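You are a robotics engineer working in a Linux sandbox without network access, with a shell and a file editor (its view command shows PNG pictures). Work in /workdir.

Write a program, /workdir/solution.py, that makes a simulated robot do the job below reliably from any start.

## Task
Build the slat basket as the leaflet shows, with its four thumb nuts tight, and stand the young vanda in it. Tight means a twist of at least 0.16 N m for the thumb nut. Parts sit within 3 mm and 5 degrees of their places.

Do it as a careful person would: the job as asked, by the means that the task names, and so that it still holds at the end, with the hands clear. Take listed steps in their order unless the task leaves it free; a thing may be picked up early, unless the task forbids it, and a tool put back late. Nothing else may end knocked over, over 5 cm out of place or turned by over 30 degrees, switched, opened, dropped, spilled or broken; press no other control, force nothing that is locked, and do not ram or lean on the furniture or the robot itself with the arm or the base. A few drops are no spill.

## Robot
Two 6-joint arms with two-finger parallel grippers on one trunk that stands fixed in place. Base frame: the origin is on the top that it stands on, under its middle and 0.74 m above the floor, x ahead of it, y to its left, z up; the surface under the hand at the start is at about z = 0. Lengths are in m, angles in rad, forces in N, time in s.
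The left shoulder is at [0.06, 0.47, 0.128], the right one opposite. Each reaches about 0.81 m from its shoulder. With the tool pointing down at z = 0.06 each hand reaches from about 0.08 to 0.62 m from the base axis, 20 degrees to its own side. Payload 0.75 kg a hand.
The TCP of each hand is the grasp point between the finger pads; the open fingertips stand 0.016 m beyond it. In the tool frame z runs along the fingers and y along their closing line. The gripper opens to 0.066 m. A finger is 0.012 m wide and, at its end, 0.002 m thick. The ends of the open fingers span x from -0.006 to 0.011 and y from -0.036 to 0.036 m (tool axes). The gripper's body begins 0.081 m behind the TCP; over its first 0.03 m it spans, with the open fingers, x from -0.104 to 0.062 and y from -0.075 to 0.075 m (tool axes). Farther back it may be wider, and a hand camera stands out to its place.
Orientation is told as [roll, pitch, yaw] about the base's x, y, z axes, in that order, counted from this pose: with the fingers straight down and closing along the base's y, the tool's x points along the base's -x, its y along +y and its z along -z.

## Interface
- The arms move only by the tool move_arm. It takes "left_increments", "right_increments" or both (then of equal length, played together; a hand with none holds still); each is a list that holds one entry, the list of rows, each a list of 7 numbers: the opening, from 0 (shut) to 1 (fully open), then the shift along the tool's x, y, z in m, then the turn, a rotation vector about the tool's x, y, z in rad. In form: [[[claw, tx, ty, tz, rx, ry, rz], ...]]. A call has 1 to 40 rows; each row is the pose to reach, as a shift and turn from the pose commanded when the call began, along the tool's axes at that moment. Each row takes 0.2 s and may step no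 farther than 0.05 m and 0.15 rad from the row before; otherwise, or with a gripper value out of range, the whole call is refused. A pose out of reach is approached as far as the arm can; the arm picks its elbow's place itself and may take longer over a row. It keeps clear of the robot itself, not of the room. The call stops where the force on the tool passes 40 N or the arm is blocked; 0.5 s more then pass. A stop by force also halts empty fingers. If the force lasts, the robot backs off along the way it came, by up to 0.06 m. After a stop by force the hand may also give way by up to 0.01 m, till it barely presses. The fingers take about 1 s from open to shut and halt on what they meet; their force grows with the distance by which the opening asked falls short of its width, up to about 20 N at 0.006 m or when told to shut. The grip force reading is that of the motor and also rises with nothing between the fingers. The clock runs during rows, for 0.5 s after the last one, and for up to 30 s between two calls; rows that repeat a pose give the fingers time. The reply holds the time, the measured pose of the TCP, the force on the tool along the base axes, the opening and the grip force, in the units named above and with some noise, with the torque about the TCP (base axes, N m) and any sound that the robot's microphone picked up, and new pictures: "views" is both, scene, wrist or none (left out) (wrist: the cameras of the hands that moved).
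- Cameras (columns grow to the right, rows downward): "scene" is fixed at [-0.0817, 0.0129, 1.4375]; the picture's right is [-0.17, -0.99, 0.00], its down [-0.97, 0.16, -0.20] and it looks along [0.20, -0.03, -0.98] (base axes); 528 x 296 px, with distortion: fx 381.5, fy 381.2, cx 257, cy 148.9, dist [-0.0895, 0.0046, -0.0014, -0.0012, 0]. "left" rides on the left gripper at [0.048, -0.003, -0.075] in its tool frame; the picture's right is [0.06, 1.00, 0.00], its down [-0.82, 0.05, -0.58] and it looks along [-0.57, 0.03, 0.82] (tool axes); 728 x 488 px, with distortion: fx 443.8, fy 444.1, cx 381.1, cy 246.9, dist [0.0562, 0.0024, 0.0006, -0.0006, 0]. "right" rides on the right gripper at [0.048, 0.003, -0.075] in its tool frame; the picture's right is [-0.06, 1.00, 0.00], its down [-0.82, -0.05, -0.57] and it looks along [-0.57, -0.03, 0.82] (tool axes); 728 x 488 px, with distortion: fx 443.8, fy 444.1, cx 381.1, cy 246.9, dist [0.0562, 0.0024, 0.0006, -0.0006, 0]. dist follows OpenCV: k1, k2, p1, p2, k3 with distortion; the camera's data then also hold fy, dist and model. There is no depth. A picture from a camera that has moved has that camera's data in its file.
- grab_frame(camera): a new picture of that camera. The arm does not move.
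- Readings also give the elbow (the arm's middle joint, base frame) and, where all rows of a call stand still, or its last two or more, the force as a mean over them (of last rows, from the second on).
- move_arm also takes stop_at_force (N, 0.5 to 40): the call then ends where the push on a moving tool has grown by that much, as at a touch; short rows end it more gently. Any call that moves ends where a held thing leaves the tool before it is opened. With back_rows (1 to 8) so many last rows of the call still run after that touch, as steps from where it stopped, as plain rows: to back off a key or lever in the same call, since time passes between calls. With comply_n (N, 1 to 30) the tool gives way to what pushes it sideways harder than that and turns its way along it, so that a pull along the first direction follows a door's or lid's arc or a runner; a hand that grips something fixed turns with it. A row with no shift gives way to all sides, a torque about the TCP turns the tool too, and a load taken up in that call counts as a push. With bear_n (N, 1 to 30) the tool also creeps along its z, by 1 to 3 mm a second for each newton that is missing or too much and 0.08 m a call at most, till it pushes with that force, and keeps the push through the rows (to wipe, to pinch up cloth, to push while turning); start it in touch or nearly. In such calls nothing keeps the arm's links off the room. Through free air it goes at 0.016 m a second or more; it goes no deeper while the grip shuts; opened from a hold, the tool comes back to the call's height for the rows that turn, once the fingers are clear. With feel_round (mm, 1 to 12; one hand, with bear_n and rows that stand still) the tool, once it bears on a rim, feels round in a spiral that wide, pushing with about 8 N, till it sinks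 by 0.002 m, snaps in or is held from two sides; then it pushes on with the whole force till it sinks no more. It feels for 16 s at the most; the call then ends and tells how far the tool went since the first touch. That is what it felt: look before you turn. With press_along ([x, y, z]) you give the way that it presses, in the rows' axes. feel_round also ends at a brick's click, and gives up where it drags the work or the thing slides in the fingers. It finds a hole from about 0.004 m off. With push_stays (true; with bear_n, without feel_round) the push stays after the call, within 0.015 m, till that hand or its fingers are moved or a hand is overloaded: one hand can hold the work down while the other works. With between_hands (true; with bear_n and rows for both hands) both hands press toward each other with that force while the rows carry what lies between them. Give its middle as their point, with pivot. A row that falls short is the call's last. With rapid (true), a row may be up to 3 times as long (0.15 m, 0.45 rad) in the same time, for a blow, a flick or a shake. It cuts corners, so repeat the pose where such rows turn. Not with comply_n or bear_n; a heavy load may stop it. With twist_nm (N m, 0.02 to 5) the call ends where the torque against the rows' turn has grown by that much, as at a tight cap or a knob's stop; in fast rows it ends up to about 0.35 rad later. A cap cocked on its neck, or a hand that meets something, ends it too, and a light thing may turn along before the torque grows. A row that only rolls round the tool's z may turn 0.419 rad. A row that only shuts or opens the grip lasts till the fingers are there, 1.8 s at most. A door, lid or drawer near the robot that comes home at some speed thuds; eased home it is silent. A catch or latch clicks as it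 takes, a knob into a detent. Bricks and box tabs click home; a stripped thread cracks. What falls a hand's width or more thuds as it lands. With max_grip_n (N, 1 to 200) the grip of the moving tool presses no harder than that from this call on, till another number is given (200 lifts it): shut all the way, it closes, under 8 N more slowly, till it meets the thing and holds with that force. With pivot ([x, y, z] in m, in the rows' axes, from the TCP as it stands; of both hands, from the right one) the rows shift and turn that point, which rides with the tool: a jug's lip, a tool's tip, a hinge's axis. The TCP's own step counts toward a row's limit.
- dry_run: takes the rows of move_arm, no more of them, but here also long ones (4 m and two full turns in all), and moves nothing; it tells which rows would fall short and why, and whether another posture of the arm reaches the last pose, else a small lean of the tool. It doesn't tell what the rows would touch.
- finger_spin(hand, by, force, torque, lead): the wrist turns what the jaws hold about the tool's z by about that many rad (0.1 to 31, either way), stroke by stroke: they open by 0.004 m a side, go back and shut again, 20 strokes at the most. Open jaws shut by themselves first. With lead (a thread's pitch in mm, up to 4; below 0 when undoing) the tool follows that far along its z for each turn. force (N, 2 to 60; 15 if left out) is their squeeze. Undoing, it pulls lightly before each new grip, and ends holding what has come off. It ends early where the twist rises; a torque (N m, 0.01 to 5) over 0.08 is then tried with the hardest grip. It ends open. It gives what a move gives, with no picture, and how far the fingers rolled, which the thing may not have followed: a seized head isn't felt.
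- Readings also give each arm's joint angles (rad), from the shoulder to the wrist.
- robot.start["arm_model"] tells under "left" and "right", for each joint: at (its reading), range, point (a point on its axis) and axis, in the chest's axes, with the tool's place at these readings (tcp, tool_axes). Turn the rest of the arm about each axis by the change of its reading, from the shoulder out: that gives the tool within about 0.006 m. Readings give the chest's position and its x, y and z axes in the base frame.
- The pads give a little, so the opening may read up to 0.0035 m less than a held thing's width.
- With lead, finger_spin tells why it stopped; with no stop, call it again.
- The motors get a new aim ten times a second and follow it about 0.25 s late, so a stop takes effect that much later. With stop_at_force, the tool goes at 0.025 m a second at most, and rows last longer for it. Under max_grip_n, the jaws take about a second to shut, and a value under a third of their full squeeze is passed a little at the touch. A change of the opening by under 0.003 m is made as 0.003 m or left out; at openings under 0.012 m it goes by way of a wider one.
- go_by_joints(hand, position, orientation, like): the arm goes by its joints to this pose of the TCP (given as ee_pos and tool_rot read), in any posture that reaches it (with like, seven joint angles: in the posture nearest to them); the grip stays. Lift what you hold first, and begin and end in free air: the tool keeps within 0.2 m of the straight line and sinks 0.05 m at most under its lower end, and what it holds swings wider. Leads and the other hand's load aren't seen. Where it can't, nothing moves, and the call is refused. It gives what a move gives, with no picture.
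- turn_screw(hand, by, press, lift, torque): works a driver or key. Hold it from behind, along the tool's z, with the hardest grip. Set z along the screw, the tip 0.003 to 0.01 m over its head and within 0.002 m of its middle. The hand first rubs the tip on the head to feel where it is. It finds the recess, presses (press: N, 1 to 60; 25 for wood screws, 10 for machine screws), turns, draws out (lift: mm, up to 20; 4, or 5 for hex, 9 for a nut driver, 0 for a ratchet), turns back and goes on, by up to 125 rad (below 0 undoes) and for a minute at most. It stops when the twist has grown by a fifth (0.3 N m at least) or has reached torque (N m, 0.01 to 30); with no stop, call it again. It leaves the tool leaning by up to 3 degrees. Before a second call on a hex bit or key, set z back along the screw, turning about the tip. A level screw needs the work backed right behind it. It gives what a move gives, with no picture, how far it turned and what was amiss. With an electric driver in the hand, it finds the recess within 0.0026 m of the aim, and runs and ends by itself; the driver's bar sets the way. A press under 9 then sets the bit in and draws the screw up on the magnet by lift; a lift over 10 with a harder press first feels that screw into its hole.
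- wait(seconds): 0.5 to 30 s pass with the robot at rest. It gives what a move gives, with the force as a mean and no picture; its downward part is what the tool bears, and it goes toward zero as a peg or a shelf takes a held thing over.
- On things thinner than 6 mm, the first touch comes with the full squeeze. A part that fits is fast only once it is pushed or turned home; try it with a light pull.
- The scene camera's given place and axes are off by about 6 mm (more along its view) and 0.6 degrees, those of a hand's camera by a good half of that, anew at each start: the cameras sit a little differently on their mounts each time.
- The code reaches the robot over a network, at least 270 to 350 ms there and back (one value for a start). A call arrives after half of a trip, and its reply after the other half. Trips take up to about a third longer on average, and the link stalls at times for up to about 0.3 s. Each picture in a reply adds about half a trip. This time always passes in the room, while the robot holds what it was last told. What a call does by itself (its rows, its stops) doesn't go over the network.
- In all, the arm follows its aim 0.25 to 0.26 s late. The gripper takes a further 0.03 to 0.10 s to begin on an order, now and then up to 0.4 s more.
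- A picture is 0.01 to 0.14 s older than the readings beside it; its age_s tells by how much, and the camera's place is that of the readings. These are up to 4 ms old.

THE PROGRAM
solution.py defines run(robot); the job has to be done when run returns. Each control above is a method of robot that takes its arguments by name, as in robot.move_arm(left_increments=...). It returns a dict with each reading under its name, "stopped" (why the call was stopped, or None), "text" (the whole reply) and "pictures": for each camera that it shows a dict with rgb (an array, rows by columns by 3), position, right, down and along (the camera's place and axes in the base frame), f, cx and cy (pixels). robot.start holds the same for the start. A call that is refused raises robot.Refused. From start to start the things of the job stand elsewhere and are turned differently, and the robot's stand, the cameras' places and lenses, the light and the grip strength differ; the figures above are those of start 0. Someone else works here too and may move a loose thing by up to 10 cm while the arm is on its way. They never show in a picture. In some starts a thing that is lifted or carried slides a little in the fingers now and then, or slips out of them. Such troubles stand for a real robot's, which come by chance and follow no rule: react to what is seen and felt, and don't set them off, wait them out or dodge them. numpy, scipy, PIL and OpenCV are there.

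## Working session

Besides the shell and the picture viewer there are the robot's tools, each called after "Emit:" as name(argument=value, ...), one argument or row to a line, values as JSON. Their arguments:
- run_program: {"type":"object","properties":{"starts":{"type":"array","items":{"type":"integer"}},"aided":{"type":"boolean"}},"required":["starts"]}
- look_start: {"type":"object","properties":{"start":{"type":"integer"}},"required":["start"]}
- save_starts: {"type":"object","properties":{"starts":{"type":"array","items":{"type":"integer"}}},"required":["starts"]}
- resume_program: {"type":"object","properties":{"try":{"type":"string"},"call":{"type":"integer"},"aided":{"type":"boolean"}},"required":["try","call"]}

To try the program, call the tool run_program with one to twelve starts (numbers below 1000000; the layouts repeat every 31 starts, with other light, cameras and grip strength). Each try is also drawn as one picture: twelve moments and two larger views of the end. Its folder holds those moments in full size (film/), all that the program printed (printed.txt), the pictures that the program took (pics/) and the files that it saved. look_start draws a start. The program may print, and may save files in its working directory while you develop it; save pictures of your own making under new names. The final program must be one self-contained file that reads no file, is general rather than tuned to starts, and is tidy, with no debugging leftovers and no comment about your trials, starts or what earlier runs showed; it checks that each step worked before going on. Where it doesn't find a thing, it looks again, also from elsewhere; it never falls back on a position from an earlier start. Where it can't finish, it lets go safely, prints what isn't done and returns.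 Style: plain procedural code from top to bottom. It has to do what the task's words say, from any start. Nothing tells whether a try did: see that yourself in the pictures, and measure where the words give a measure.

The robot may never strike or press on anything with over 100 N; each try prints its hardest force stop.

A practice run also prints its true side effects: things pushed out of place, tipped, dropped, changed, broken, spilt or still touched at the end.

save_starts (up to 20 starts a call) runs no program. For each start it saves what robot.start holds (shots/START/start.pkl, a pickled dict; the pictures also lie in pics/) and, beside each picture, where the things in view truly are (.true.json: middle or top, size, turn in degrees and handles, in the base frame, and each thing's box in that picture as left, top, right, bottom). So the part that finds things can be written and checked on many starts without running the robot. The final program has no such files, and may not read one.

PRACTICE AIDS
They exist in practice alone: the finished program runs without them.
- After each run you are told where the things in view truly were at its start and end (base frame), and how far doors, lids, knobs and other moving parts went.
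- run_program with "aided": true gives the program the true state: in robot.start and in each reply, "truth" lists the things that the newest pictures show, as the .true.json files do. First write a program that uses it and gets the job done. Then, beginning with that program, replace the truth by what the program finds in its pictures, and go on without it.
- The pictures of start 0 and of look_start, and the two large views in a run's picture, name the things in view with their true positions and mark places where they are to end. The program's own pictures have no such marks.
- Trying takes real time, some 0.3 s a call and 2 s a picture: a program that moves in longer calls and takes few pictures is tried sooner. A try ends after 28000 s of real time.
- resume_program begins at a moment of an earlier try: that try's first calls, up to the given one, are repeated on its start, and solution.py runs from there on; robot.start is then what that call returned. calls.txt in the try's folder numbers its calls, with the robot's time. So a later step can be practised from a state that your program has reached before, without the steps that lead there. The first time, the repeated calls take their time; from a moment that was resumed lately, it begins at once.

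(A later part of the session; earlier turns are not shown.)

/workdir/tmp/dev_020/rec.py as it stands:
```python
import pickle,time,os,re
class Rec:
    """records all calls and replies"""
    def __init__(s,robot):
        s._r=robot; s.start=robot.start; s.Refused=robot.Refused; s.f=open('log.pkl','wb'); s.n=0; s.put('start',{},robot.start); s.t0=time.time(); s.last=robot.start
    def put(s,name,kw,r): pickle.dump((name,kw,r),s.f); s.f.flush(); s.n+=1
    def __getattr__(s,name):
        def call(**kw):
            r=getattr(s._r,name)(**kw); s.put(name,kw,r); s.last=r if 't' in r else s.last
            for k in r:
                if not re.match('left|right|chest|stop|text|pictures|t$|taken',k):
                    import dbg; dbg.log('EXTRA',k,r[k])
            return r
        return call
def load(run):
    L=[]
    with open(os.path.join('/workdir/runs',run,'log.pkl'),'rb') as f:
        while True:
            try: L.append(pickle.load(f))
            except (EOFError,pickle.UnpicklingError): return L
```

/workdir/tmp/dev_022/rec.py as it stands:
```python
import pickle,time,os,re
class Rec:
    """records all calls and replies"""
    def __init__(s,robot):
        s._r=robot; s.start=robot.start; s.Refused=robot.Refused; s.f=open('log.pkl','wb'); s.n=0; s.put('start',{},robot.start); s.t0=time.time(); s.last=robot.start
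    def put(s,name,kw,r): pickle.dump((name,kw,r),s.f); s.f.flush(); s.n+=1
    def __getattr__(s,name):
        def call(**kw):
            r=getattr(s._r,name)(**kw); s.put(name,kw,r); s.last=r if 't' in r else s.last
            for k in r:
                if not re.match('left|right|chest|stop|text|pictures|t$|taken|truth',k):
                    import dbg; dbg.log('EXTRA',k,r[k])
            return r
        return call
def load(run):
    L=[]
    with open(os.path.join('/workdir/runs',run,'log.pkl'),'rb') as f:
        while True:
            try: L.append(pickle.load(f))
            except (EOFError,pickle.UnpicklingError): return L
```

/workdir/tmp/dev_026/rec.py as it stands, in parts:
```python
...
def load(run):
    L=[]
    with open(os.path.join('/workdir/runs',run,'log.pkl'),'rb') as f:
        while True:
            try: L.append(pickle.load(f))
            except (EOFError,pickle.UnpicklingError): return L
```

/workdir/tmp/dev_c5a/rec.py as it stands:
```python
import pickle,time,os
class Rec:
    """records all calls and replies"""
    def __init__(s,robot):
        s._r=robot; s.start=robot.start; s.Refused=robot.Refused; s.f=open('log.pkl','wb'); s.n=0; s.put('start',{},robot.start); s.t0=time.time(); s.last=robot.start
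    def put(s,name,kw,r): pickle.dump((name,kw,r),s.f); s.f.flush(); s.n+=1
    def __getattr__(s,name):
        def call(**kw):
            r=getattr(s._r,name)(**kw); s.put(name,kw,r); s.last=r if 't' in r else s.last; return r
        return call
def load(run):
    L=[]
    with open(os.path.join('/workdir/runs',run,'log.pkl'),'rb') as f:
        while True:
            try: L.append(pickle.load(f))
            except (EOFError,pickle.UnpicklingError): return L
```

```bash
cd /workdir; sed -n 1,16p runs/026_start37/dbg.txt | cut -c1-220; sed -n 355,378p runs/026_start37/dbg.txt | cut -c1-220
```

```text
5 9s leaflet [190.   9.] base [301.  71.]
6 14s base look left 1093 0.89
7 20s base look left 989 0.96
9 30s base look left 1082 0.93
11 41s base look right 1114 0.94
12 47s base look right 1052 0.84
13 56s base look right 933 0.97
13 56s base [299.9  81.1  -0.8] [-1.1 -0.1 -0.1  3.1  0.6  0.3] [ 0.4  0.3 -0.6 -0.7  1.1  2.4]
15 64s forget pale 6 1 False [ 417.5 -409.8]
27 123s gauge vanda 3 2.22 [ 390.1 -353.     0. ] 32.03 [  0.   0. 100.]
27 123s survey 8 [('pale', [3, 2, 2, 3, 4, 4, 2, 2]), ('dark', [3, 3, 3, 4]), ('strap', [3, 2]), ('nut', [2, 2, 1, 3]), ('vanda', [0])]
27 123s CHECKPOINT p0 cpu 9 real 150 [-0.4 -9.8 -7.4 -0.2  0.8  3.1] [3.9 8.4 7.  2.5 3.  2.3] [ -0.5 -12.6  -5.5  -1.2   0.7  -2.1] [2.1 8.8 7.2 2.8 2.3 3. ]
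27 123s cornered strap 5 [429.5  80.1]
27 123s move ('left', 5, np.float64(0.9575096681714058), array([140.,  80.]))
29 134s take left strap 5 True [0.2 0.3 1.6]
32 140s lowered [-0.3  0.2  1.8]
291 749s verify 220 0.93 [ 0.1 -0.6 -0.9 -0.1 -3.2 -1. ] base [299.7  84.   -8.7]
291 749s CHECKPOINT p13 cpu 42 real 936 [ -1.2 -16.   -8.1   2.4   0.7   1.6] [ 1.9 10.   8.7  1.8  4.4  3. ] [  0.9  -9.7 -13.6  -1.1   5.4   3. ] [ 2.  11.4  5.4  2.2  3.1  2.9]
291 749s PLAN strap 13 left 19 1.73 grip [-24.    0.   16.1] axis [-14.9   0.  -98.9] drop 0
292 757s take left strap 19 True [-0.3  0.1 -2.1]
295 764s lowered [-3.1  6.4 11. ]
297 767s gripped 0.00
300 773s look round [ 76.2 322.2] 1 []
300 773s PLAN strap 13 left 23 1.85 grip [-24.    0.   16.1] axis [-14.9   0.  -98.9] drop 0
301 776s take left strap 23 True [ 0.1  0.1 -0.2]
302 778s SHORT [  -5.7 -106.5 -105.   -17.9  238.7  -36.4] [-1.2 -0.5  2.7 -0.2  0.9 -1. ] [ 0.5 -1.1  1.8]
304 780s PLAN strap 13 left 23 2.90 grip [-24.    0.   16.1] axis [-14.9   0.  -98.9] drop 0
305 782s SHORT [   67.9     6.5   -16.4  -355.1   135.2 -2888. ] [-1.3 -0.5  2.7  0.1  1.   1.8] [  1.1 -14.9   0.4]
308 786s SHORT [   71.     26.6    26.4  -337.9    69.7 -2855.6] [-1.3 -0.5  2.7  0.1  1.   1.8] [ 0.9 -1.7  3.7]
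308 786s FIX REFUSED it found no way there; nothing moved
308 786s PLAN strap 13 left 23 4.24 grip [-34.    0.   16.4] axis [  5.    0.  -99.9] drop 0
309 794s take left strap 23 True [ 0.5  0.2 -0.1]
312 800s lowered [-7.9 11.5 10.2]
314 803s gripped 2.70
317 810s look round [128.8 340.9] 1 []
317 810s PLAN strap 13 left 24 2.50 grip [-34.    0.   16.4] axis [  5.    0.  -99.9] drop 0
318 813s take left strap 24 True [ 0.5  0.1 -0.6]
319 814s SHORT [ -28.8 -121.1 -128.3   82.7  263.8    2.3] [-0.9 -0.5  2.7 -0.1  0.9  2.1] [-0.4 -0.7  3.2]
319 814s FIX REFUSED it found no way there; nothing moved
320 817s PLAN strap 13 left 24 3.82 grip [-34.    0.   17.6] axis [ 24.7   0.  -96.9] drop 0
```

```bash
cd /workdir; cat dev/rec.py | head -60; python3 - <<'E'
import sys; sys.path.insert(0,'dev')
import rec
L=rec.load('runs/026_start37/log.pkl')
for k in range(293,310):
    e=L[k]
    print(k,[x if not isinstance(x,dict) else '' for x in e][:1], [l for l in (e[2]['text'] if isinstance(e[2],dict) else str(e[2])).split('\n') if not any(w in l for w in ('_pos','_rot','_force','_moment','width','angles','elbow:','chest','t:'))])
E
```

```text
import pickle,time,os,re
LIMIT=[6000]
class Rec:
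    """records all calls and replies"""
    def __init__(s,robot):
        s._r=robot; s.start=robot.start; s.Refused=robot.Refused; s.f=open('log.pkl','wb'); s.n=0; s.put('start',{},robot.start); s.t0=time.time(); s.last=robot.start
    def put(s,name,kw,r): pickle.dump((name,kw,r),s.f); s.f.flush(); s.n+=1
    def __getattr__(s,name):
        def call(**kw):
            if time.time()-s.t0>LIMIT[0]: raise RuntimeError('real time limit')
            r=getattr(s._r,name)(**kw); s.put(name,kw,r); s.last=r if 't' in r else s.last
            for k in r:
                if not re.match('left|right|chest|stop|text|pictures|t$|taken|truth',k):
                    import dbg; dbg.log('EXTRA',k,r[k])
            return r
        return call
def load(run):
    L=[]
    with open(os.path.join('/workdir/runs',run,'log.pkl'),'rb') as f:
        while True:
            try: L.append(pickle.load(f))
            except (EOFError,pickle.UnpicklingError): return LTraceback (most recent call last):
  File "<stdin>", line 3, in <module>
  File "/workdir/dev/rec.py", line 19, in load
    with open(os.path.join('/workdir/runs',run,'log.pkl'),'rb') as f:
         ~~~~^^^^^^^^^^^^^^^^^^^^^^^^^^^^^^^^^^^^^^^^^^^^^^^^^^
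FileNotFoundError: [Errno 2] No such file or directory: '/workdir/runs/runs/026_start37/log.pkl/log.pkl'
```

```bash
cd /workdir; python3 - <<'E'
import sys; sys.path.insert(0,'dev')
import rec, numpy as np
from m_job import *
np.set_printoptions(precision=3,suppress=True,linewidth=200)
L=rec.load('026_start37')
for k in range(293,311):
    n,kw,r=L[k]
    rows=kw.get('left_increments',[[[]]])[0]
    print(k,n,len(rows),np.array(rows[-1]),r['left_ee_pos'],r['left_tool_rot'], [l for l in r['text'].split('\n') if not any(w in l for w in ('_pos','_rot','_force','_moment','width','angles','elbow:','chest','t:'))],r['stopped'])
E
```

```text
293 move_arm 4 [ 0.439 -0.006  0.001  0.024 -0.004 -0.002  0.   ] [0.0776, 0.3078, 0.0557] [-0.026, 0.185, 0.093] ["left hand out of reach, approached as far as the arm can: row 2 (row 2: the arm would meet the robot's body; short by 0.013 m and 0.0 rad)", "left joints allow a turn about the tool's z of: [4.189, -1.745]"] None
294 move_arm 9 [ 0.439 -0.003  0.004  0.018 -0.01   0.004 -0.004] [0.076, 0.3101, 0.0387] [-0.021, 0.19, 0.091] ["left joints allow a turn about the tool's z of: [4.189, -1.745]"] None
295 move_arm 7 [ 0.439 -0.002  0.004  0.012 -0.012  0.002 -0.004] [0.075, 0.3139, 0.0265] [-0.009, 0.189, 0.094] ["left joints allow a turn about the tool's z of: [4.189, -1.745]"] None
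296 move_arm 3 [ 0.439  0.005  0.001 -0.015  0.007  0.003  0.016] [0.0712, 0.3195, 0.0379] [0.002, 0.197, 0.093] ["left joints allow a turn about the tool's z of: [4.189, -1.745]"] None
297 move_arm 2 [ 0. -0.  0.  0.  0.  0. -0.] [0.0714, 0.3188, 0.0385] [0.0, 0.195, 0.089] ['left_mean force: [0.09, 1.32, -3.51]', 'right_mean force: [-0.14, -0.1, -0.57]', "left joints allow a turn about the tool's z of: [4.189, -1.745]"] None
298 move_arm 2 [ 0.152 -0.     0.     0.     0.     0.    -0.   ] [0.0716, 0.3184, 0.0391] [-0.003, 0.195, 0.089] ['left_mean force: [0.38, -0.86, -3.75]', 'right_mean force: [-0.54, -0.33, -0.2]', "left joints allow a turn about the tool's z of: [4.189, -1.745]"] None
299 move_arm 6 [ 0.152  0.015 -0.001 -0.061  0.012  0.007  0.019] [0.0684, 0.3194, 0.0992] [-0.019, 0.205, 0.064] ["left joints allow a turn about the tool's z of: [4.189, -1.745]"] None
300 move_arm 10 [ 1.     0.092 -0.054 -0.143  0.014  0.364 -0.001] [0.0125, 0.2639, 0.2603] [-0.039, 0.558, 0.057] ['left_mean force: [-1.4, 3.95, -4.69]', 'right_mean force: [-0.17, -0.33, -0.18]', "left joints allow a turn about the tool's z of: [4.363, -1.571]"] None
301 move_arm 11 [ 1.    -0.163  0.07   0.125 -0.059 -0.377  0.116] [0.0738, 0.3181, 0.0806] [-0.03, 0.22, -0.033] ["left hand out of reach, approached as far as the arm can: row 9 (row 9: the arm would meet the robot's body; short by 0.017 m and 0.035 rad)", "left joints allow a turn about the tool's z of: [4.014, -1.92]"] None
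302 move_arm 6 [ 0.439 -0.006  0.007  0.027 -0.019 -0.009  0.003] [0.0712, 0.3205, 0.0824] [-0.017, 0.232, -0.033] ["left hand out of reach, approached as far as the arm can: row 2 (row 2: the arm would meet the robot's body; short by 0.004 m and 0.0 rad)", "left joints allow a turn about the tool's z of: [4.014, -1.92]"] None
303 go_by_joints 1 [] [0.0711, 0.3257, 0.0708] [-0.014, 0.227, -0.051] [] None
304 move_arm 5 [ 0.439 -0.013  0.007  0.022 -0.007 -0.045 -0.002] [0.0725, 0.3287, 0.0637] [-0.009, 0.216, -0.054] ["left hand out of reach, approached as far as the arm can: row 2 (row 2: the arm would meet the robot's body; short by 0.013 m and 0.017 rad)", "left joints allow a turn about the tool's z of: [0.0, -0.524]"] None
305 move_arm 34 [ 1.    -0.046 -0.002 -0.005  0.446  0.003 -3.087] [0.0732, 0.3215, 0.0657] [-0.037, 0.215, -0.041] ["left hand out of reach, approached as far as the arm can: row 1 (row 1: the arm would meet the robot's body; short by 0.005 m and 0.07 rad)", "left joints allow a turn about the tool's z of: [1.745, -1.92]"] None
306 go_by_joints 1 [] [0.0819, 0.3215, 0.0572] [-0.06, 0.176, -0.094] [] None
307 move_arm 2 [ 0.439  0.     0.     0.    -0.    -0.    -0.   ] [0.0762, 0.3258, 0.0526] [-0.035, 0.197, -0.052] ['left_mean force: [4.18, -2.64, 4.49]', 'right_mean force: [1.76, 0.57, 2.0]', "left joints allow a turn about the tool's z of: [3.142, -0.698]"] None
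308 move_arm 34 [ 0.439 -0.052  0.004 -0.     0.485 -0.043 -3.072] [0.0762, 0.327, 0.051] [-0.035, 0.193, -0.066] ["left hand out of reach, approached as far as the arm can: row 2 (row 2: the arm would meet the robot's body; short by 0.007 m and 0.07 rad)", "left joints allow a turn about the tool's z of: [2.094, -0.698]"] None
309 move_arm 33 [ 1.    -0.059 -0.003 -0.016 -0.165  0.022  3.121] [0.1356, 0.3207, 0.0563] [0.017, -0.089, 3.096] ['left_mean force: [-0.26, -0.87, 3.91]', 'right_mean force: [1.51, -0.08, 0.95]', "left joints allow a turn about the tool's z of: [0.698, -5.236]"] None
310 move_arm 4 [ 0.439  0.001  0.001  0.02  -0.015  0.003 -0.032] [0.1354, 0.3212, 0.0526] [0.021, -0.093, 3.099] ["left hand out of reach, approached as far as the arm can: row 1 (row 1: the arm would meet the robot's body; short by 0.003 m and 0.017 rad)", "left joints allow a turn about the tool's z of: [0.698, -5.236]"] None
```

```bash
cd /workdir; cat > tmp/t41.py <<'E'
import sys,pickle; sys.path.insert(0,'dev')
import numpy as np
for s in sys.argv[1:]:
    k=0
    with open(f'runs/{s}/log.pkl','rb') as f:
        while True:
            try: n,kw,r=pickle.load(f)
            except Exception: break
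            ls=[l for l in r['text'].split('\n') if not any(w in l for w in ('_pos','_rot','_force','_moment','width','angles','elbow:','chest','t: ','joints allow','mean force'))]
            if ls and k: print(s,k,n,[l[:200] for l in ls])
            k+=1
E
python3 tmp/t41.py 026_start{32,33,34,35,38,39,40,41,42} | cut -c1-330
```

```text
026_start32 5 grab_frame ['taken']
026_start33 5 grab_frame ['taken']
026_start33 353 move_arm ['stopped in row 29 (left hand): the held thing left the tool; the commanded pose is now the measured one']
026_start33 408 move_arm ['stopped in row 2 (left hand): the held thing left the tool; the commanded pose is now the measured one']
026_start34 5 grab_frame ['taken']
026_start34 294 move_arm ['stopped in row 7 (right hand): the held thing left the tool; the commanded pose is now the measured one']
026_start34 499 move_arm ['stopped in row 2 (left hand): the held thing left the tool; the commanded pose is now the measured one']
026_start34 690 move_arm ['stops so far: 1, the hardest at 42 N', 'stopped in row 9 (right hand): the force on the tool passed its limit at 42 N (the readings are from after the stop); the commanded pose is now the measured one']
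026_start34 691 go_by_joints ['stops so far: 1, the hardest at 42 N']
026_start34 692 move_arm ['stops so far: 1, the hardest at 42 N']
026_start34 693 move_arm ['stops so far: 1, the hardest at 42 N']
026_start34 694 move_arm ['stops so far: 1, the hardest at 42 N']
026_start34 695 move_arm ['stops so far: 1, the hardest at 42 N']
026_start34 696 move_arm ['stops so far: 1, the hardest at 42 N']
026_start34 697 move_arm ['stops so far: 1, the hardest at 42 N']
026_start34 698 move_arm ['stops so far: 1, the hardest at 42 N']
026_start34 699 move_arm ['stops so far: 1, the hardest at 42 N']
026_start34 700 move_arm ['stops so far: 1, the hardest at 42 N']
026_start34 701 move_arm ['stops so far: 1, the hardest at 42 N']
026_start34 702 move_arm ['stops so far: 1, the hardest at 42 N']
026_start34 703 move_arm ['stops so far: 1, the hardest at 42 N']
026_start34 704 move_arm ['stops so far: 1, the hardest at 42 N']
026_start34 705 move_arm ['stops so far: 1, the hardest at 42 N']
026_start34 706 move_arm ['stops so far: 1, the hardest at 42 N']
026_start34 707 move_arm ['stops so far: 1, the hardest at 42 N']
026_start34 708 move_arm ['stops so far: 1, the hardest at 42 N']
026_start34 709 move_arm ['stops so far: 2, the hardest at 43 N', 'stopped in row 8 (left hand): the force on the tool passed its limit at 43 N (the readings are from after the stop); the commanded pose is now the measured one']
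026_start34 710 go_by_joints ['stops so far: 2, the hardest at 43 N']
026_start34 711 move_arm ['stops so far: 2, the hardest at 43 N']
026_start34 712 move_arm ['stops so far: 2, the hardest at 43 N']
026_start34 713 move_arm ['stops so far: 2, the hardest at 43 N']
026_start34 714 move_arm ['stops so far: 2, the hardest at 43 N']
026_start34 715 move_arm ['stops so far: 2, the hardest at 43 N']
026_start34 716 move_arm ['stops so far: 2, the hardest at 43 N']
026_start34 717 move_arm ['stops so far: 2, the hardest at 43 N']
026_start34 718 move_arm ['stops so far: 2, the hardest at 43 N']
026_start34 719 move_arm ['stops so far: 2, the hardest at 43 N']
026_start34 720 move_arm ['stops so far: 2, the hardest at 43 N']
026_start34 721 move_arm ['stops so far: 2, the hardest at 43 N']
026_start34 722 move_arm ['stops so far: 2, the hardest at 43 N']
026_start34 723 move_arm ['stops so far: 2, the hardest at 43 N']
026_start34 724 move_arm ['stops so far: 2, the hardest at 43 N']
026_start34 725 move_arm ['stops so far: 2, the hardest at 43 N']
026_start34 726 move_arm ['stops so far: 2, the hardest at 43 N']
026_start34 727 move_arm ['stops so far: 2, the hardest at 43 N']
026_start34 728 move_arm ['stops so far: 2, the hardest at 43 N']
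026_start34 729 move_arm ['stops so far: 2, the hardest at 43 N']
026_start34 730 move_arm ['stops so far: 2, the hardest at 43 N']
026_start34 731 move_arm ['stops so far: 2, the hardest at 43 N']
026_start34 732 move_arm ['stops so far: 2, the hardest at 43 N']
026_start34 733 move_arm ['stops so far: 2, the hardest at 43 N']
026_start34 734 move_arm ['stops so far: 2, the hardest at 43 N']
026_start34 735 move_arm ['stops so far: 2, the hardest at 43 N']
026_start34 736 move_arm ['stops so far: 2, the hardest at 43 N']
026_start34 737 move_arm ['stops so far: 2, the hardest at 43 N']
026_start34 738 move_arm ['stops so far: 2, the hardest at 43 N']
026_start34 739 move_arm ['stops so far: 2, the hardest at 43 N']
026_start34 740 move_arm ['stops so far: 2, the hardest at 43 N']
026_start34 741 move_arm ['stops so far: 2, the hardest at 43 N']
026_start34 742 move_arm ['stops so far: 2, the hardest at 43 N']
026_start34 743 move_arm ['stops so far: 2, the hardest at 43 N']
026_start34 744 move_arm ['stops so far: 2, the hardest at 43 N']
026_start34 745 move_arm ['stops so far: 2, the hardest at 43 N']
026_start34 746 move_arm ['stops so far: 2, the hardest at 43 N']
026_start34 747 move_arm ['stops so far: 2, the hardest at 43 N']
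026_start34 748 move_arm ['stops so far: 2, the hardest at 43 N']
026_start34 749 move_arm ['stops so far: 2, the hardest at 43 N']
026_start34 750 move_arm ['stops so far: 2, the hardest at 43 N']
026_start34 751 move_arm ['stops so far: 2, the hardest at 43 N']
026_start34 752 move_arm ['stops so far: 2, the hardest at 43 N']
026_start34 753 move_arm ['stops so far: 2, the hardest at 43 N']
026_start34 754 move_arm ['stops so far: 2, the hardest at 43 N']
026_start34 755 move_arm ['stops so far: 2, the hardest at 43 N']
026_start34 756 move_arm ['stops so far: 2, the hardest at 43 N']
026_start34 757 move_arm ['stops so far: 2, the hardest at 43 N']
026_start34 758 move_arm ['stops so far: 2, the hardest at 43 N']
026_start34 759 move_arm ['stops so far: 2, the hardest at 43 N']
026_start34 760 move_arm ['stops so far: 2, the hardest at 43 N']
026_start34 761 move_arm ['stops so far: 2, the hardest at 43 N']
026_start34 762 move_arm ['stops so far: 2, the hardest at 43 N']
026_start34 763 move_arm ['stops so far: 2, the hardest at 43 N']
026_start34 764 move_arm ['stops so far: 2, the hardest at 43 N']
026_start34 765 move_arm ['stops so far: 2, the hardest at 43 N']
026_start34 766 move_arm ['stops so far: 2, the hardest at 43 N']
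026_start34 767 move_arm ['stops so far: 2, the hardest at 43 N']
026_start34 768 move_arm ['stops so far: 2, the hardest at 43 N']
026_start34 769 move_arm ['stops so far: 2, the hardest at 43 N']
026_start34 770 move_arm ['stops so far: 2, the hardest at 43 N']
026_start34 771 move_arm ['stops so far: 2, the hardest at 43 N']
026_start34 772 move_arm ['stops so far: 2, the hardest at 43 N']
026_start34 773 move_arm ['stops so far: 2, the hardest at 43 N']
026_start34 774 move_arm ['stops so far: 2, the hardest at 43 N']
026_start34 775 move_arm ['stops so far: 2, the hardest at 43 N']
026_start35 5 grab_frame ['taken']
026_start35 289 move_arm ["left hand out of reach, approached as far as the arm can: row 4 (row 4: the arm would meet the robot's body; short by 0.005 m and 0.0 rad)"]
026_start38 5 grab_frame ['taken']
026_start39 5 grab_frame ['taken']
026_start40 5 grab_frame ['taken']
026_start40 368 move_arm ['stops so far: 1, the hardest at 40 N', 'stopped in row 2 (right hand): the force on the tool passed its limit at 40 N (the readings are from after the stop); the commanded pose is now the measured one']
026_start40 369 go_by_joints ['stops so far: 1, the hardest at 40 N', 'stopped (right hand): the held thing left the tool; the commanded pose is now the measured one']
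026_start40 370 move_arm ['stops so far: 1, the hardest at 40 N']
026_start40 371 move_arm ['stops so far: 1, the hardest at 40 N']
026_start40 372 move_arm ['stops so far: 1, the hardest at 40 N']
026_start40 373 move_arm ['stops so far: 1, the hardest at 40 N']
026_start40 374 move_arm ['stops so far: 1, the hardest at 40 N']
026_start40 375 move_arm ['stops so far: 1, the hardest at 40 N']
026_start40 376 move_arm ['stops so far: 1, the hardest at 40 N']
026_start40 377 move_arm ['stops so far: 1, the hardest at 40 N']
026_start40 378 move_arm ['stops so far: 1, the hardest at 40 N']
026_start40 379 move_arm ['stops so far: 1, the hardest at 40 N']
026_start40 380 move_arm ['stops so far: 1, the hardest at 40 N']
026_start40 381 move_arm ['stops so far: 1, the hardest at 40 N']
026_start40 382 move_arm ['stops so far: 1, the hardest at 40 N']
026_start40 383 move_arm ['stops so far: 1, the hardest at 40 N']
026_start40 384 move_arm ['stops so far: 1, the hardest at 40 N']
026_start40 385 move_arm ['stops so far: 1, the hardest at 40 N']
026_start40 386 move_arm ['stops so far: 1, the hardest at 40 N']
026_start40 387 move_arm ['stops so far: 1, the hardest at 40 N']
026_start40 388 move_arm ['stops so far: 1, the hardest at 40 N']
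026_start40 389 move_arm ['stops so far: 1, the hardest at 40 N']
026_start40 390 move_arm ['stops so far: 1, the hardest at 40 N']
026_start40 391 move_arm ['stops so far: 1, the hardest at 40 N']
026_start40 392 move_arm ['stops so far: 1, the hardest at 40 N']
026_start40 393 move_arm ['stops so far: 1, the hardest at 40 N']
026_start40 394 move_arm ['stops so far: 1, the hardest at 40 N']
026_start40 395 move_arm ['stops so far: 1, the hardest at 40 N']
026_start40 396 move_arm ['stops so far: 1, the hardest at 40 N']
026_start40 397 move_arm ['stops so far: 1, the hardest at 40 N']
026_start40 398 move_arm ['stops so far: 1, the hardest at 40 N']
026_start40 399 move_arm ['stops so far: 1, the hardest at 40 N']
026_start40 400 move_arm ['stops so far: 1, the hardest at 40 N']
026_start40 401 move_arm ['stops so far: 1, the hardest at 40 N']
026_start40 402 move_arm ['stops so far: 1, the hardest at 40 N']
026_start40 403 move_arm ['stops so far: 1, the hardest at 40 N']
026_start40 404 move_arm ['stops so far: 1, the hardest at 40 N']
026_start40 405 move_arm ['stops so far: 1, the hardest at 40 N']
026_start40 406 move_arm ['stops so far: 1, the hardest at 40 N']
026_start40 407 move_arm ['stops so far: 1, the hardest at 40 N']
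026_start40 408 move_arm ['stops so far: 1, the hardest at 40 N']
026_start40 409 move_arm ['stops so far: 1, the hardest at 40 N']
026_start40 410 move_arm ['stops so far: 1, the hardest at 40 N']
026_start40 411 move_arm ['stops so far: 1, the hardest at 40 N']
026_start40 412 move_arm ['stops so far: 1, the hardest at 40 N']
026_start40 413 move_arm ['stops so far: 1, the hardest at 40 N']
026_start40 414 move_arm ['stops so far: 1, the hardest at 40 N']
026_start40 415 move_arm ['stops so far: 1, the hardest at 40 N']
026_start40 416 move_arm ['stops so far: 1, the hardest at 40 N']
026_start40 417 move_arm ['stops so far: 1, the hardest at 40 N']
026_start40 418 move_arm ['stops so far: 1, the hardest at 40 N']
026_start40 419 move_arm ['stops so far: 1, the hardest at 40 N']
026_start40 420 move_arm ['stops so far: 1, the hardest at 40 N']
026_start40 421 move_arm ['stops so far: 1, the hardest at 40 N']
026_start40 422 move_arm ['stops so far: 1, the hardest at 40 N']
026_start40 423 move_arm ['stops so far: 1, the hardest at 40 N']
026_start40 424 move_arm ['stops so far: 1, the hardest at 40 N']
026_start40 425 go_by_joints ['stops so far: 1, the hardest at 40 N']
026_start40 426 move_arm ['stops so far: 1, the hardest at 40 N']
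026_start40 427 move_arm ['stops so far: 1, the hardest at 40 N']
026_start40 428 move_arm ['stops so far: 1, the hardest at 40 N']
026_start40 429 move_arm ['stops so far: 1, the hardest at 40 N']
026_start40 430 move_arm ['stops so far: 1, the hardest at 40 N']
026_start40 431 move_arm ['stops so far: 1, the hardest at 40 N']
026_start40 432 move_arm ['stops so far: 1, the hardest at 40 N']
026_start40 433 move_arm ['stops so far: 1, the hardest at 40 N']
026_start40 434 move_arm ['stops so far: 1, the hardest at 40 N']
026_start40 435 move_arm ['stops so far: 1, the hardest at 40 N']
026_start40 436 move_arm ['stops so far: 1, the hardest at 40 N']
026_start40 437 move_arm ['stops so far: 1, the hardest at 40 N']
026_start40 438 move_arm ['stops so far: 1, the hardest at 40 N']
026_start40 439 move_arm ['stops so far: 1, the hardest at 40 N']
026_start40 440 move_arm ['stops so far: 1, the hardest at 40 N']
026_start40 441 move_arm ['stops so far: 1, the hardest at 40 N']
026_start40 442 move_arm ['stops so far: 1, the hardest at 40 N']
026_start40 443 move_arm ['stops so far: 1, the hardest at 40 N']
026_start40 444 move_arm ['stops so far: 1, the hardest at 40 N']
026_start40 445 move_arm ['stops so far: 1, the hardest at 40 N']
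026_start40 446 move_arm ['stops so far: 1, the hardest at 40 N']
026_start40 447 move_arm ['stops so far: 1, the hardest at 40 N']
026_start40 448 move_arm ['stops so far: 1, the hardest at 40 N']
026_start40 449 move_arm ['stops so far: 1, the hardest at 40 N']
026_start40 450 move_arm ['stops so far: 1, the hardest at 40 N']
026_start40 451 move_arm ['stops so far: 1, the hardest at 40 N']
026_start40 452 move_arm ['stops so far: 1, the hardest at 40 N']
026_start40 453 move_arm ['stops so far: 1, the hardest at 40 N']
026_start40 454 move_arm ['stops so far: 1, the hardest at 40 N']
026_start40 455 move_arm ['stops so far: 1, the hardest at 40 N']
026_start40 456 move_arm ['stops so far: 1, the hardest at 40 N']
026_start40 457 move_arm ['stops so far: 1, the hardest at 40 N']
026_start40 458 move_arm ['stops so far: 1, the hardest at 40 N']
026_start40 459 move_arm ['stops so far: 1, the hardest at 40 N']
026_start40 460 move_arm ['stops so far: 1, the hardest at 40 N']
026_start40 461 move_arm ['stops so far: 1, the hardest at 40 N']
026_start40 462 move_arm ['stops so far: 1, the hardest at 40 N']
026_start40 463 move_arm ['stops so far: 1, the hardest at 40 N']
026_start40 464 move_arm ['stops so far: 1, the hardest at 40 N']
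026_start40 465 move_arm ['stops so far: 1, the hardest at 40 N']
026_start40 466 move_arm ['stops so far: 1, the hardest at 40 N']
026_start40 467 move_arm ['stops so far: 1, the hardest at 40 N']
026_start40 468 move_arm ['stops so far: 1, the hardest at 40 N']
026_start40 469 move_arm ['stops so far: 1, the hardest at 40 N']
026_start40 470 move_arm ['stops so far: 1, the hardest at 40 N']
026_start40 471 move_arm ['stops so far: 1, the hardest at 40 N']
026_start40 472 move_arm ['stops so far: 1, the hardest at 40 N']
026_start40 473 move_arm ['stops so far: 1, the hardest at 40 N']
026_start40 474 move_arm ['stops so far: 1, the hardest at 40 N']
026_start40 475 move_arm ['stops so far: 1, the hardest at 40 N']
026_start40 476 move_arm ['stops so far: 1, the hardest at 40 N']
026_start40 477 move_arm ['stops so far: 1, the hardest at 40 N']
026_start40 478 move_arm ['stops so far: 1, the hardest at 40 N']
026_start40 479 move_arm ['stops so far: 1, the hardest at 40 N']
026_start40 480 move_arm ['stops so far: 1, the hardest at 40 N']
026_start40 481 move_arm ['stops so far: 1, the hardest at 40 N']
026_start40 482 move_arm ['stops so far: 1, the hardest at 40 N']
026_start40 483 move_arm ['stops so far: 1, the hardest at 40 N']
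026_start40 484 move_arm ['stops so far: 1, the hardest at 40 N']
026_start40 485 move_arm ['stops so far: 1, the hardest at 40 N']
026_start40 486 move_arm ['stops so far: 1, the hardest at 40 N']
026_start40 487 move_arm ['stops so far: 1, the hardest at 40 N']
026_start40 488 move_arm ['stops so far: 1, the hardest at 40 N']
026_start40 489 move_arm ['stops so far: 1, the hardest at 40 N']
026_start40 490 move_arm ['stops so far: 1, the hardest at 40 N']
026_start40 491 move_arm ['stops so far: 1, the hardest at 40 N']
026_start40 492 move_arm ['stops so far: 1, the hardest at 40 N']
026_start40 493 move_arm ['stops so far: 1, the hardest at 40 N']
026_start40 494 move_arm ['stops so far: 1, the hardest at 40 N']
026_start40 495 move_arm ['stops so far: 1, the hardest at 40 N']
026_start40 496 move_arm ['stops so far: 1, the hardest at 40 N']
026_start40 497 move_arm ['stops so far: 1, the hardest at 40 N']
026_start40 498 move_arm ['stops so far: 1, the hardest at 40 N']
026_start40 499 move_arm ['stops so far: 1, the hardest at 40 N']
026_start40 500 move_arm ['stops so far: 1, the hardest at 40 N']
026_start40 501 move_arm ['stops so far: 1, the hardest at 40 N']
026_start40 502 move_arm ['stops so far: 1, the hardest at 40 N']
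026_start40 503 move_arm ['stops so far: 1, the hardest at 40 N']
026_start40 504 move_arm ['stops so far: 1, the hardest at 40 N']
026_start40 505 move_arm ['stops so far: 1, the hardest at 40 N']
026_start40 506 move_arm ['stops so far: 1, the hardest at 40 N']
026_start40 507 move_arm ['stops so far: 1, the hardest at 40 N']
026_start40 508 move_arm ['stops so far: 1, the hardest at 40 N']
026_start40 509 move_arm ['stops so far: 1, the hardest at 40 N']
026_start40 510 move_arm ['stops so far: 1, the hardest at 40 N']
026_start40 511 move_arm ['stops so far: 1, the hardest at 40 N']
026_start40 512 move_arm ['stops so far: 1, the hardest at 40 N']
026_start40 513 move_arm ['stops so far: 1, the hardest at 40 N']
026_start40 514 move_arm ['stops so far: 1, the hardest at 40 N']
026_start40 515 move_arm ['stops so far: 1, the hardest at 40 N']
026_start40 516 move_arm ['stops so far: 1, the hardest at 40 N']
026_start40 517 move_arm ['stops so far: 1, the hardest at 40 N']
026_start40 518 move_arm ['stops so far: 1, the hardest at 40 N']
026_start40 519 move_arm ['stops so far: 1, the hardest at 40 N']
026_start40 520 move_arm ['stops so far: 1, the hardest at 40 N']
026_start40 521 move_arm ['stops so far: 1, the hardest at 40 N']
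026_start40 522 move_arm ['stops so far: 1, the hardest at 40 N']
026_start40 523 move_arm ['stops so far: 1, the hardest at 40 N']
026_start40 524 move_arm ['stops so far: 1, the hardest at 40 N']
026_start40 525 move_arm ['stops so far: 1, the hardest at 40 N']
026_start40 526 move_arm ['stops so far: 1, the hardest at 40 N']
026_start40 527 move_arm ['stops so far: 1, the hardest at 40 N']
026_start40 528 move_arm ['stops so far: 1, the hardest at 40 N']
026_start40 529 move_arm ['stops so far: 1, the hardest at 40 N']
026_start40 530 move_arm ['stops so far: 1, the hardest at 40 N']
026_start40 531 move_arm ['stops so far: 1, the hardest at 40 N']
026_start40 532 move_arm ['stops so far: 1, the hardest at 40 N']
026_start40 533 move_arm ['stops so far: 1, the hardest at 40 N']
026_start40 534 move_arm ['stops so far: 1, the hardest at 40 N']
026_start40 535 move_arm ['stops so far: 1, the hardest at 40 N']
026_start40 536 move_arm ['stops so far: 1, the hardest at 40 N']
026_start40 537 move_arm ['stops so far: 1, the hardest at 40 N']
026_start40 538 move_arm ['stops so far: 1, the hardest at 40 N']
026_start40 539 move_arm ['stops so far: 1, the hardest at 40 N']
026_start40 540 move_arm ['stops so far: 1, the hardest at 40 N']
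026_start40 541 move_arm ['stops so far: 1, the hardest at 40 N']
026_start40 542 move_arm ['stops so far: 1, the hardest at 40 N']
026_start40 543 move_arm ['stops so far: 1, the hardest at 40 N']
026_start40 544 move_arm ['stops so far: 1, the hardest at 40 N']
026_start40 545 move_arm ['stops so far: 1, the hardest at 40 N']
026_start40 546 move_arm ['stops so far: 1, the hardest at 40 N']
026_start40 547 move_arm ['stops so far: 1, the hardest at 40 N']
026_start40 548 move_arm ['stops so far: 1, the hardest at 40 N']
026_start40 549 move_arm ['stops so far: 1, the hardest at 40 N']
026_start40 550 move_arm ['stops so far: 1, the hardest at 40 N']
026_start40 551 move_arm ['stops so far: 1, the hardest at 40 N']
026_start40 552 move_arm ['stops so far: 1, the hardest at 40 N']
026_start40 553 move_arm ['stops so far: 1, the hardest at 40 N']
026_start40 554 move_arm ['stops so far: 1, the hardest at 40 N']
026_start40 555 move_arm ['stops so far: 1, the hardest at 40 N']
026_start40 556 move_arm ['stops so far: 1, the hardest at 40 N']
026_start40 557 move_arm ['stops so far: 1, the hardest at 40 N']
026_start40 558 move_arm ['stops so far: 1, the hardest at 40 N']
026_start40 559 move_arm ['stops so far: 1, the hardest at 40 N']
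026_start40 560 move_arm ['stops so far: 1, the hardest at 40 N']
026_start40 561 move_arm ['stops so far: 1, the hardest at 40 N']
026_start40 562 move_arm ['stops so far: 1, the hardest at 40 N']
026_start40 563 move_arm ['stops so far: 1, the hardest at 40 N']
026_start40 564 move_arm ['stops so far: 1, the hardest at 40 N']
026_start40 565 move_arm ['stops so far: 1, the hardest at 40 N']
026_start40 566 move_arm ['stops so far: 1, the hardest at 40 N']
026_start40 567 move_arm ['stops so far: 1, the hardest at 40 N']
026_start40 568 move_arm ['stops so far: 1, the hardest at 40 N']
026_start40 569 move_arm ['stops so far: 1, the hardest at 40 N']
026_start40 570 move_arm ['stops so far: 1, the hardest at 40 N']
026_start40 571 move_arm ['stops so far: 1, the hardest at 40 N']
026_start40 572 move_arm ['stops so far: 1, the hardest at 40 N']
026_start40 573 move_arm ['stops so far: 1, the hardest at 40 N']
026_start40 574 move_arm ['stops so far: 1, the hardest at 40 N']
026_start40 575 move_arm ['stops so far: 1, the hardest at 40 N']
026_start40 576 move_arm ['stops so far: 1, the hardest at 40 N']
026_start40 577 move_arm ['stops so far: 1, the hardest at 40 N']
026_start40 578 move_arm ['stops so far: 1, the hardest at 40 N']
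026_start40 579 move_arm ['stops so far: 1, the hardest at 40 N']
026_start40 580 move_arm ['stops so far: 1, the hardest at 40 N']
026_start40 581 move_arm ['stops so far: 1, the hardest at 40 N']
026_start40 582 move_arm ['stops so far: 1, the hardest at 40 N']
026_start40 583 move_arm ['stops so far: 1, the hardest at 40 N']
026_start40 584 move_arm ['stops so far: 1, the hardest at 40 N']
026_start40 585 move_arm ['stops so far: 1, the hardest at 40 N']
026_start40 586 move_arm ['stops so far: 1, the hardest at 40 N']
026_start40 587 move_arm ['stops so far: 1, the hardest at 40 N']
026_start40 588 move_arm ['stops so far: 1, the hardest at 40 N']
026_start40 589 move_arm ['stops so far: 1, the hardest at 40 N']
026_start40 590 move_arm ['stops so far: 1, the hardest at 40 N']
026_start40 591 move_arm ['stops so far: 1, the hardest at 40 N']
026_start40 592 move_arm ['stops so far: 1, the hardest at 40 N']
026_start40 593 move_arm ['stops so far: 1, the hardest at 40 N']
026_start40 594 move_arm ['stops so far: 1, the hardest at 40 N']
026_start40 595 move_arm ['stops so far: 1, the hardest at 40 N']
026_start40 596 move_arm ['stops so far: 1, the hardest at 40 N']
026_start40 597 move_arm ['stops so far: 1, the hardest at 40 N']
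026_start40 598 move_arm ['stops so far: 1, the hardest at 40 N']
026_start40 599 move_arm ['stops so far: 1, the hardest at 40 N']
026_start40 600 move_arm ['stops so far: 1, the hardest at 40 N']
026_start40 601 move_arm ['stops so far: 1, the hardest at 40 N']
026_start40 602 move_arm ['stops so far: 1, the hardest at 40 N']
026_start40 603 move_arm ['stops so far: 1, the hardest at 40 N']
026_start40 604 move_arm ['stops so far: 1, the hardest at 40 N']
026_start40 605 move_arm ['stops so far: 1, the hardest at 40 N']
026_start40 606 move_arm ['stops so far: 1, the hardest at 40 N']
026_start40 607 move_arm ['stops so far: 1, the hardest at 40 N']
026_start40 608 move_arm ['stops so far: 1, the hardest at 40 N']
026_start40 609 move_arm ['stops so far: 1, the hardest at 40 N']
026_start40 610 move_arm ['stops so far: 1, the hardest at 40 N']
026_start40 611 move_arm ['stops so far: 1, the hardest at 40 N']
026_start40 612 move_arm ['stops so far: 1, the hardest at 40 N']
026_start40 613 move_arm ['stops so far: 1, the hardest at 40 N']
026_start40 614 move_arm ['stops so far: 1, the hardest at 40 N']
026_start40 615 move_arm ['stops so far: 1, the hardest at 40 N']
026_start40 616 move_arm ['stops so far: 1, the hardest at 40 N']
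026_start40 617 move_arm ['stops so far: 1, the hardest at 40 N']
026_start40 618 move_arm ['stops so far: 1, the hardest at 40 N']
026_start40 619 move_arm ['stops so far: 1, the hardest at 40 N']
026_start40 620 move_arm ['stops so far: 1, the hardest at 40 N']
026_start40 621 move_arm ['stops so far: 1, the hardest at 40 N']
026_start40 622 move_arm ['stops so far: 1, the hardest at 40 N']
026_start40 623 move_arm ['stops so far: 1, the hardest at 40 N']
026_start40 624 move_arm ['stops so far: 1, the hardest at 40 N']
026_start40 625 move_arm ['stops so far: 1, the hardest at 40 N']
026_start40 626 move_arm ['stops so far: 1, the hardest at 40 N']
026_start40 627 move_arm ['stops so far: 1, the hardest at 40 N']
026_start40 628 move_arm ['stops so far: 1, the hardest at 40 N']
026_start40 629 move_arm ['stops so far: 1, the hardest at 40 N']
026_start40 630 move_arm ['stops so far: 1, the hardest at 40 N']
026_start40 631 move_arm ['stops so far: 1, the hardest at 40 N']
026_start40 632 move_arm ['stops so far: 1, the hardest at 40 N']
026_start40 633 move_arm ['stops so far: 1, the hardest at 40 N']
026_start40 634 move_arm ['stops so far: 1, the hardest at 40 N']
026_start40 635 move_arm ['stops so far: 1, the hardest at 40 N']
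026_start40 636 move_arm ['stops so far: 1, the hardest at 40 N']
026_start40 637 move_arm ['stops so far: 1, the hardest at 40 N']
026_start40 638 move_arm ['stops so far: 1, the hardest at 40 N']
026_start40 639 move_arm ['stops so far: 1, the hardest at 40 N']
026_start40 640 move_arm ['stops so far: 1, the hardest at 40 N']
026_start40 641 move_arm ['stops so far: 1, the hardest at 40 N']
026_start40 642 move_arm ['stops so far: 1, the hardest at 40 N']
026_start40 643 move_arm ['stops so far: 1, the hardest at 40 N']
026_start40 644 move_arm ['stops so far: 1, the hardest at 40 N']
026_start40 645 move_arm ['stops so far: 1, the hardest at 40 N']
026_start40 646 move_arm ['stops so far: 1, the hardest at 40 N']
026_start40 647 move_arm ['stops so far: 1, the hardest at 40 N']
026_start40 648 move_arm ['stops so far: 1, the hardest at 40 N']
026_start40 649 move_arm ['stops so far: 1, the hardest at 40 N']
026_start41 5 grab_frame ['taken']
026_start42 5 grab_frame ['taken']
```

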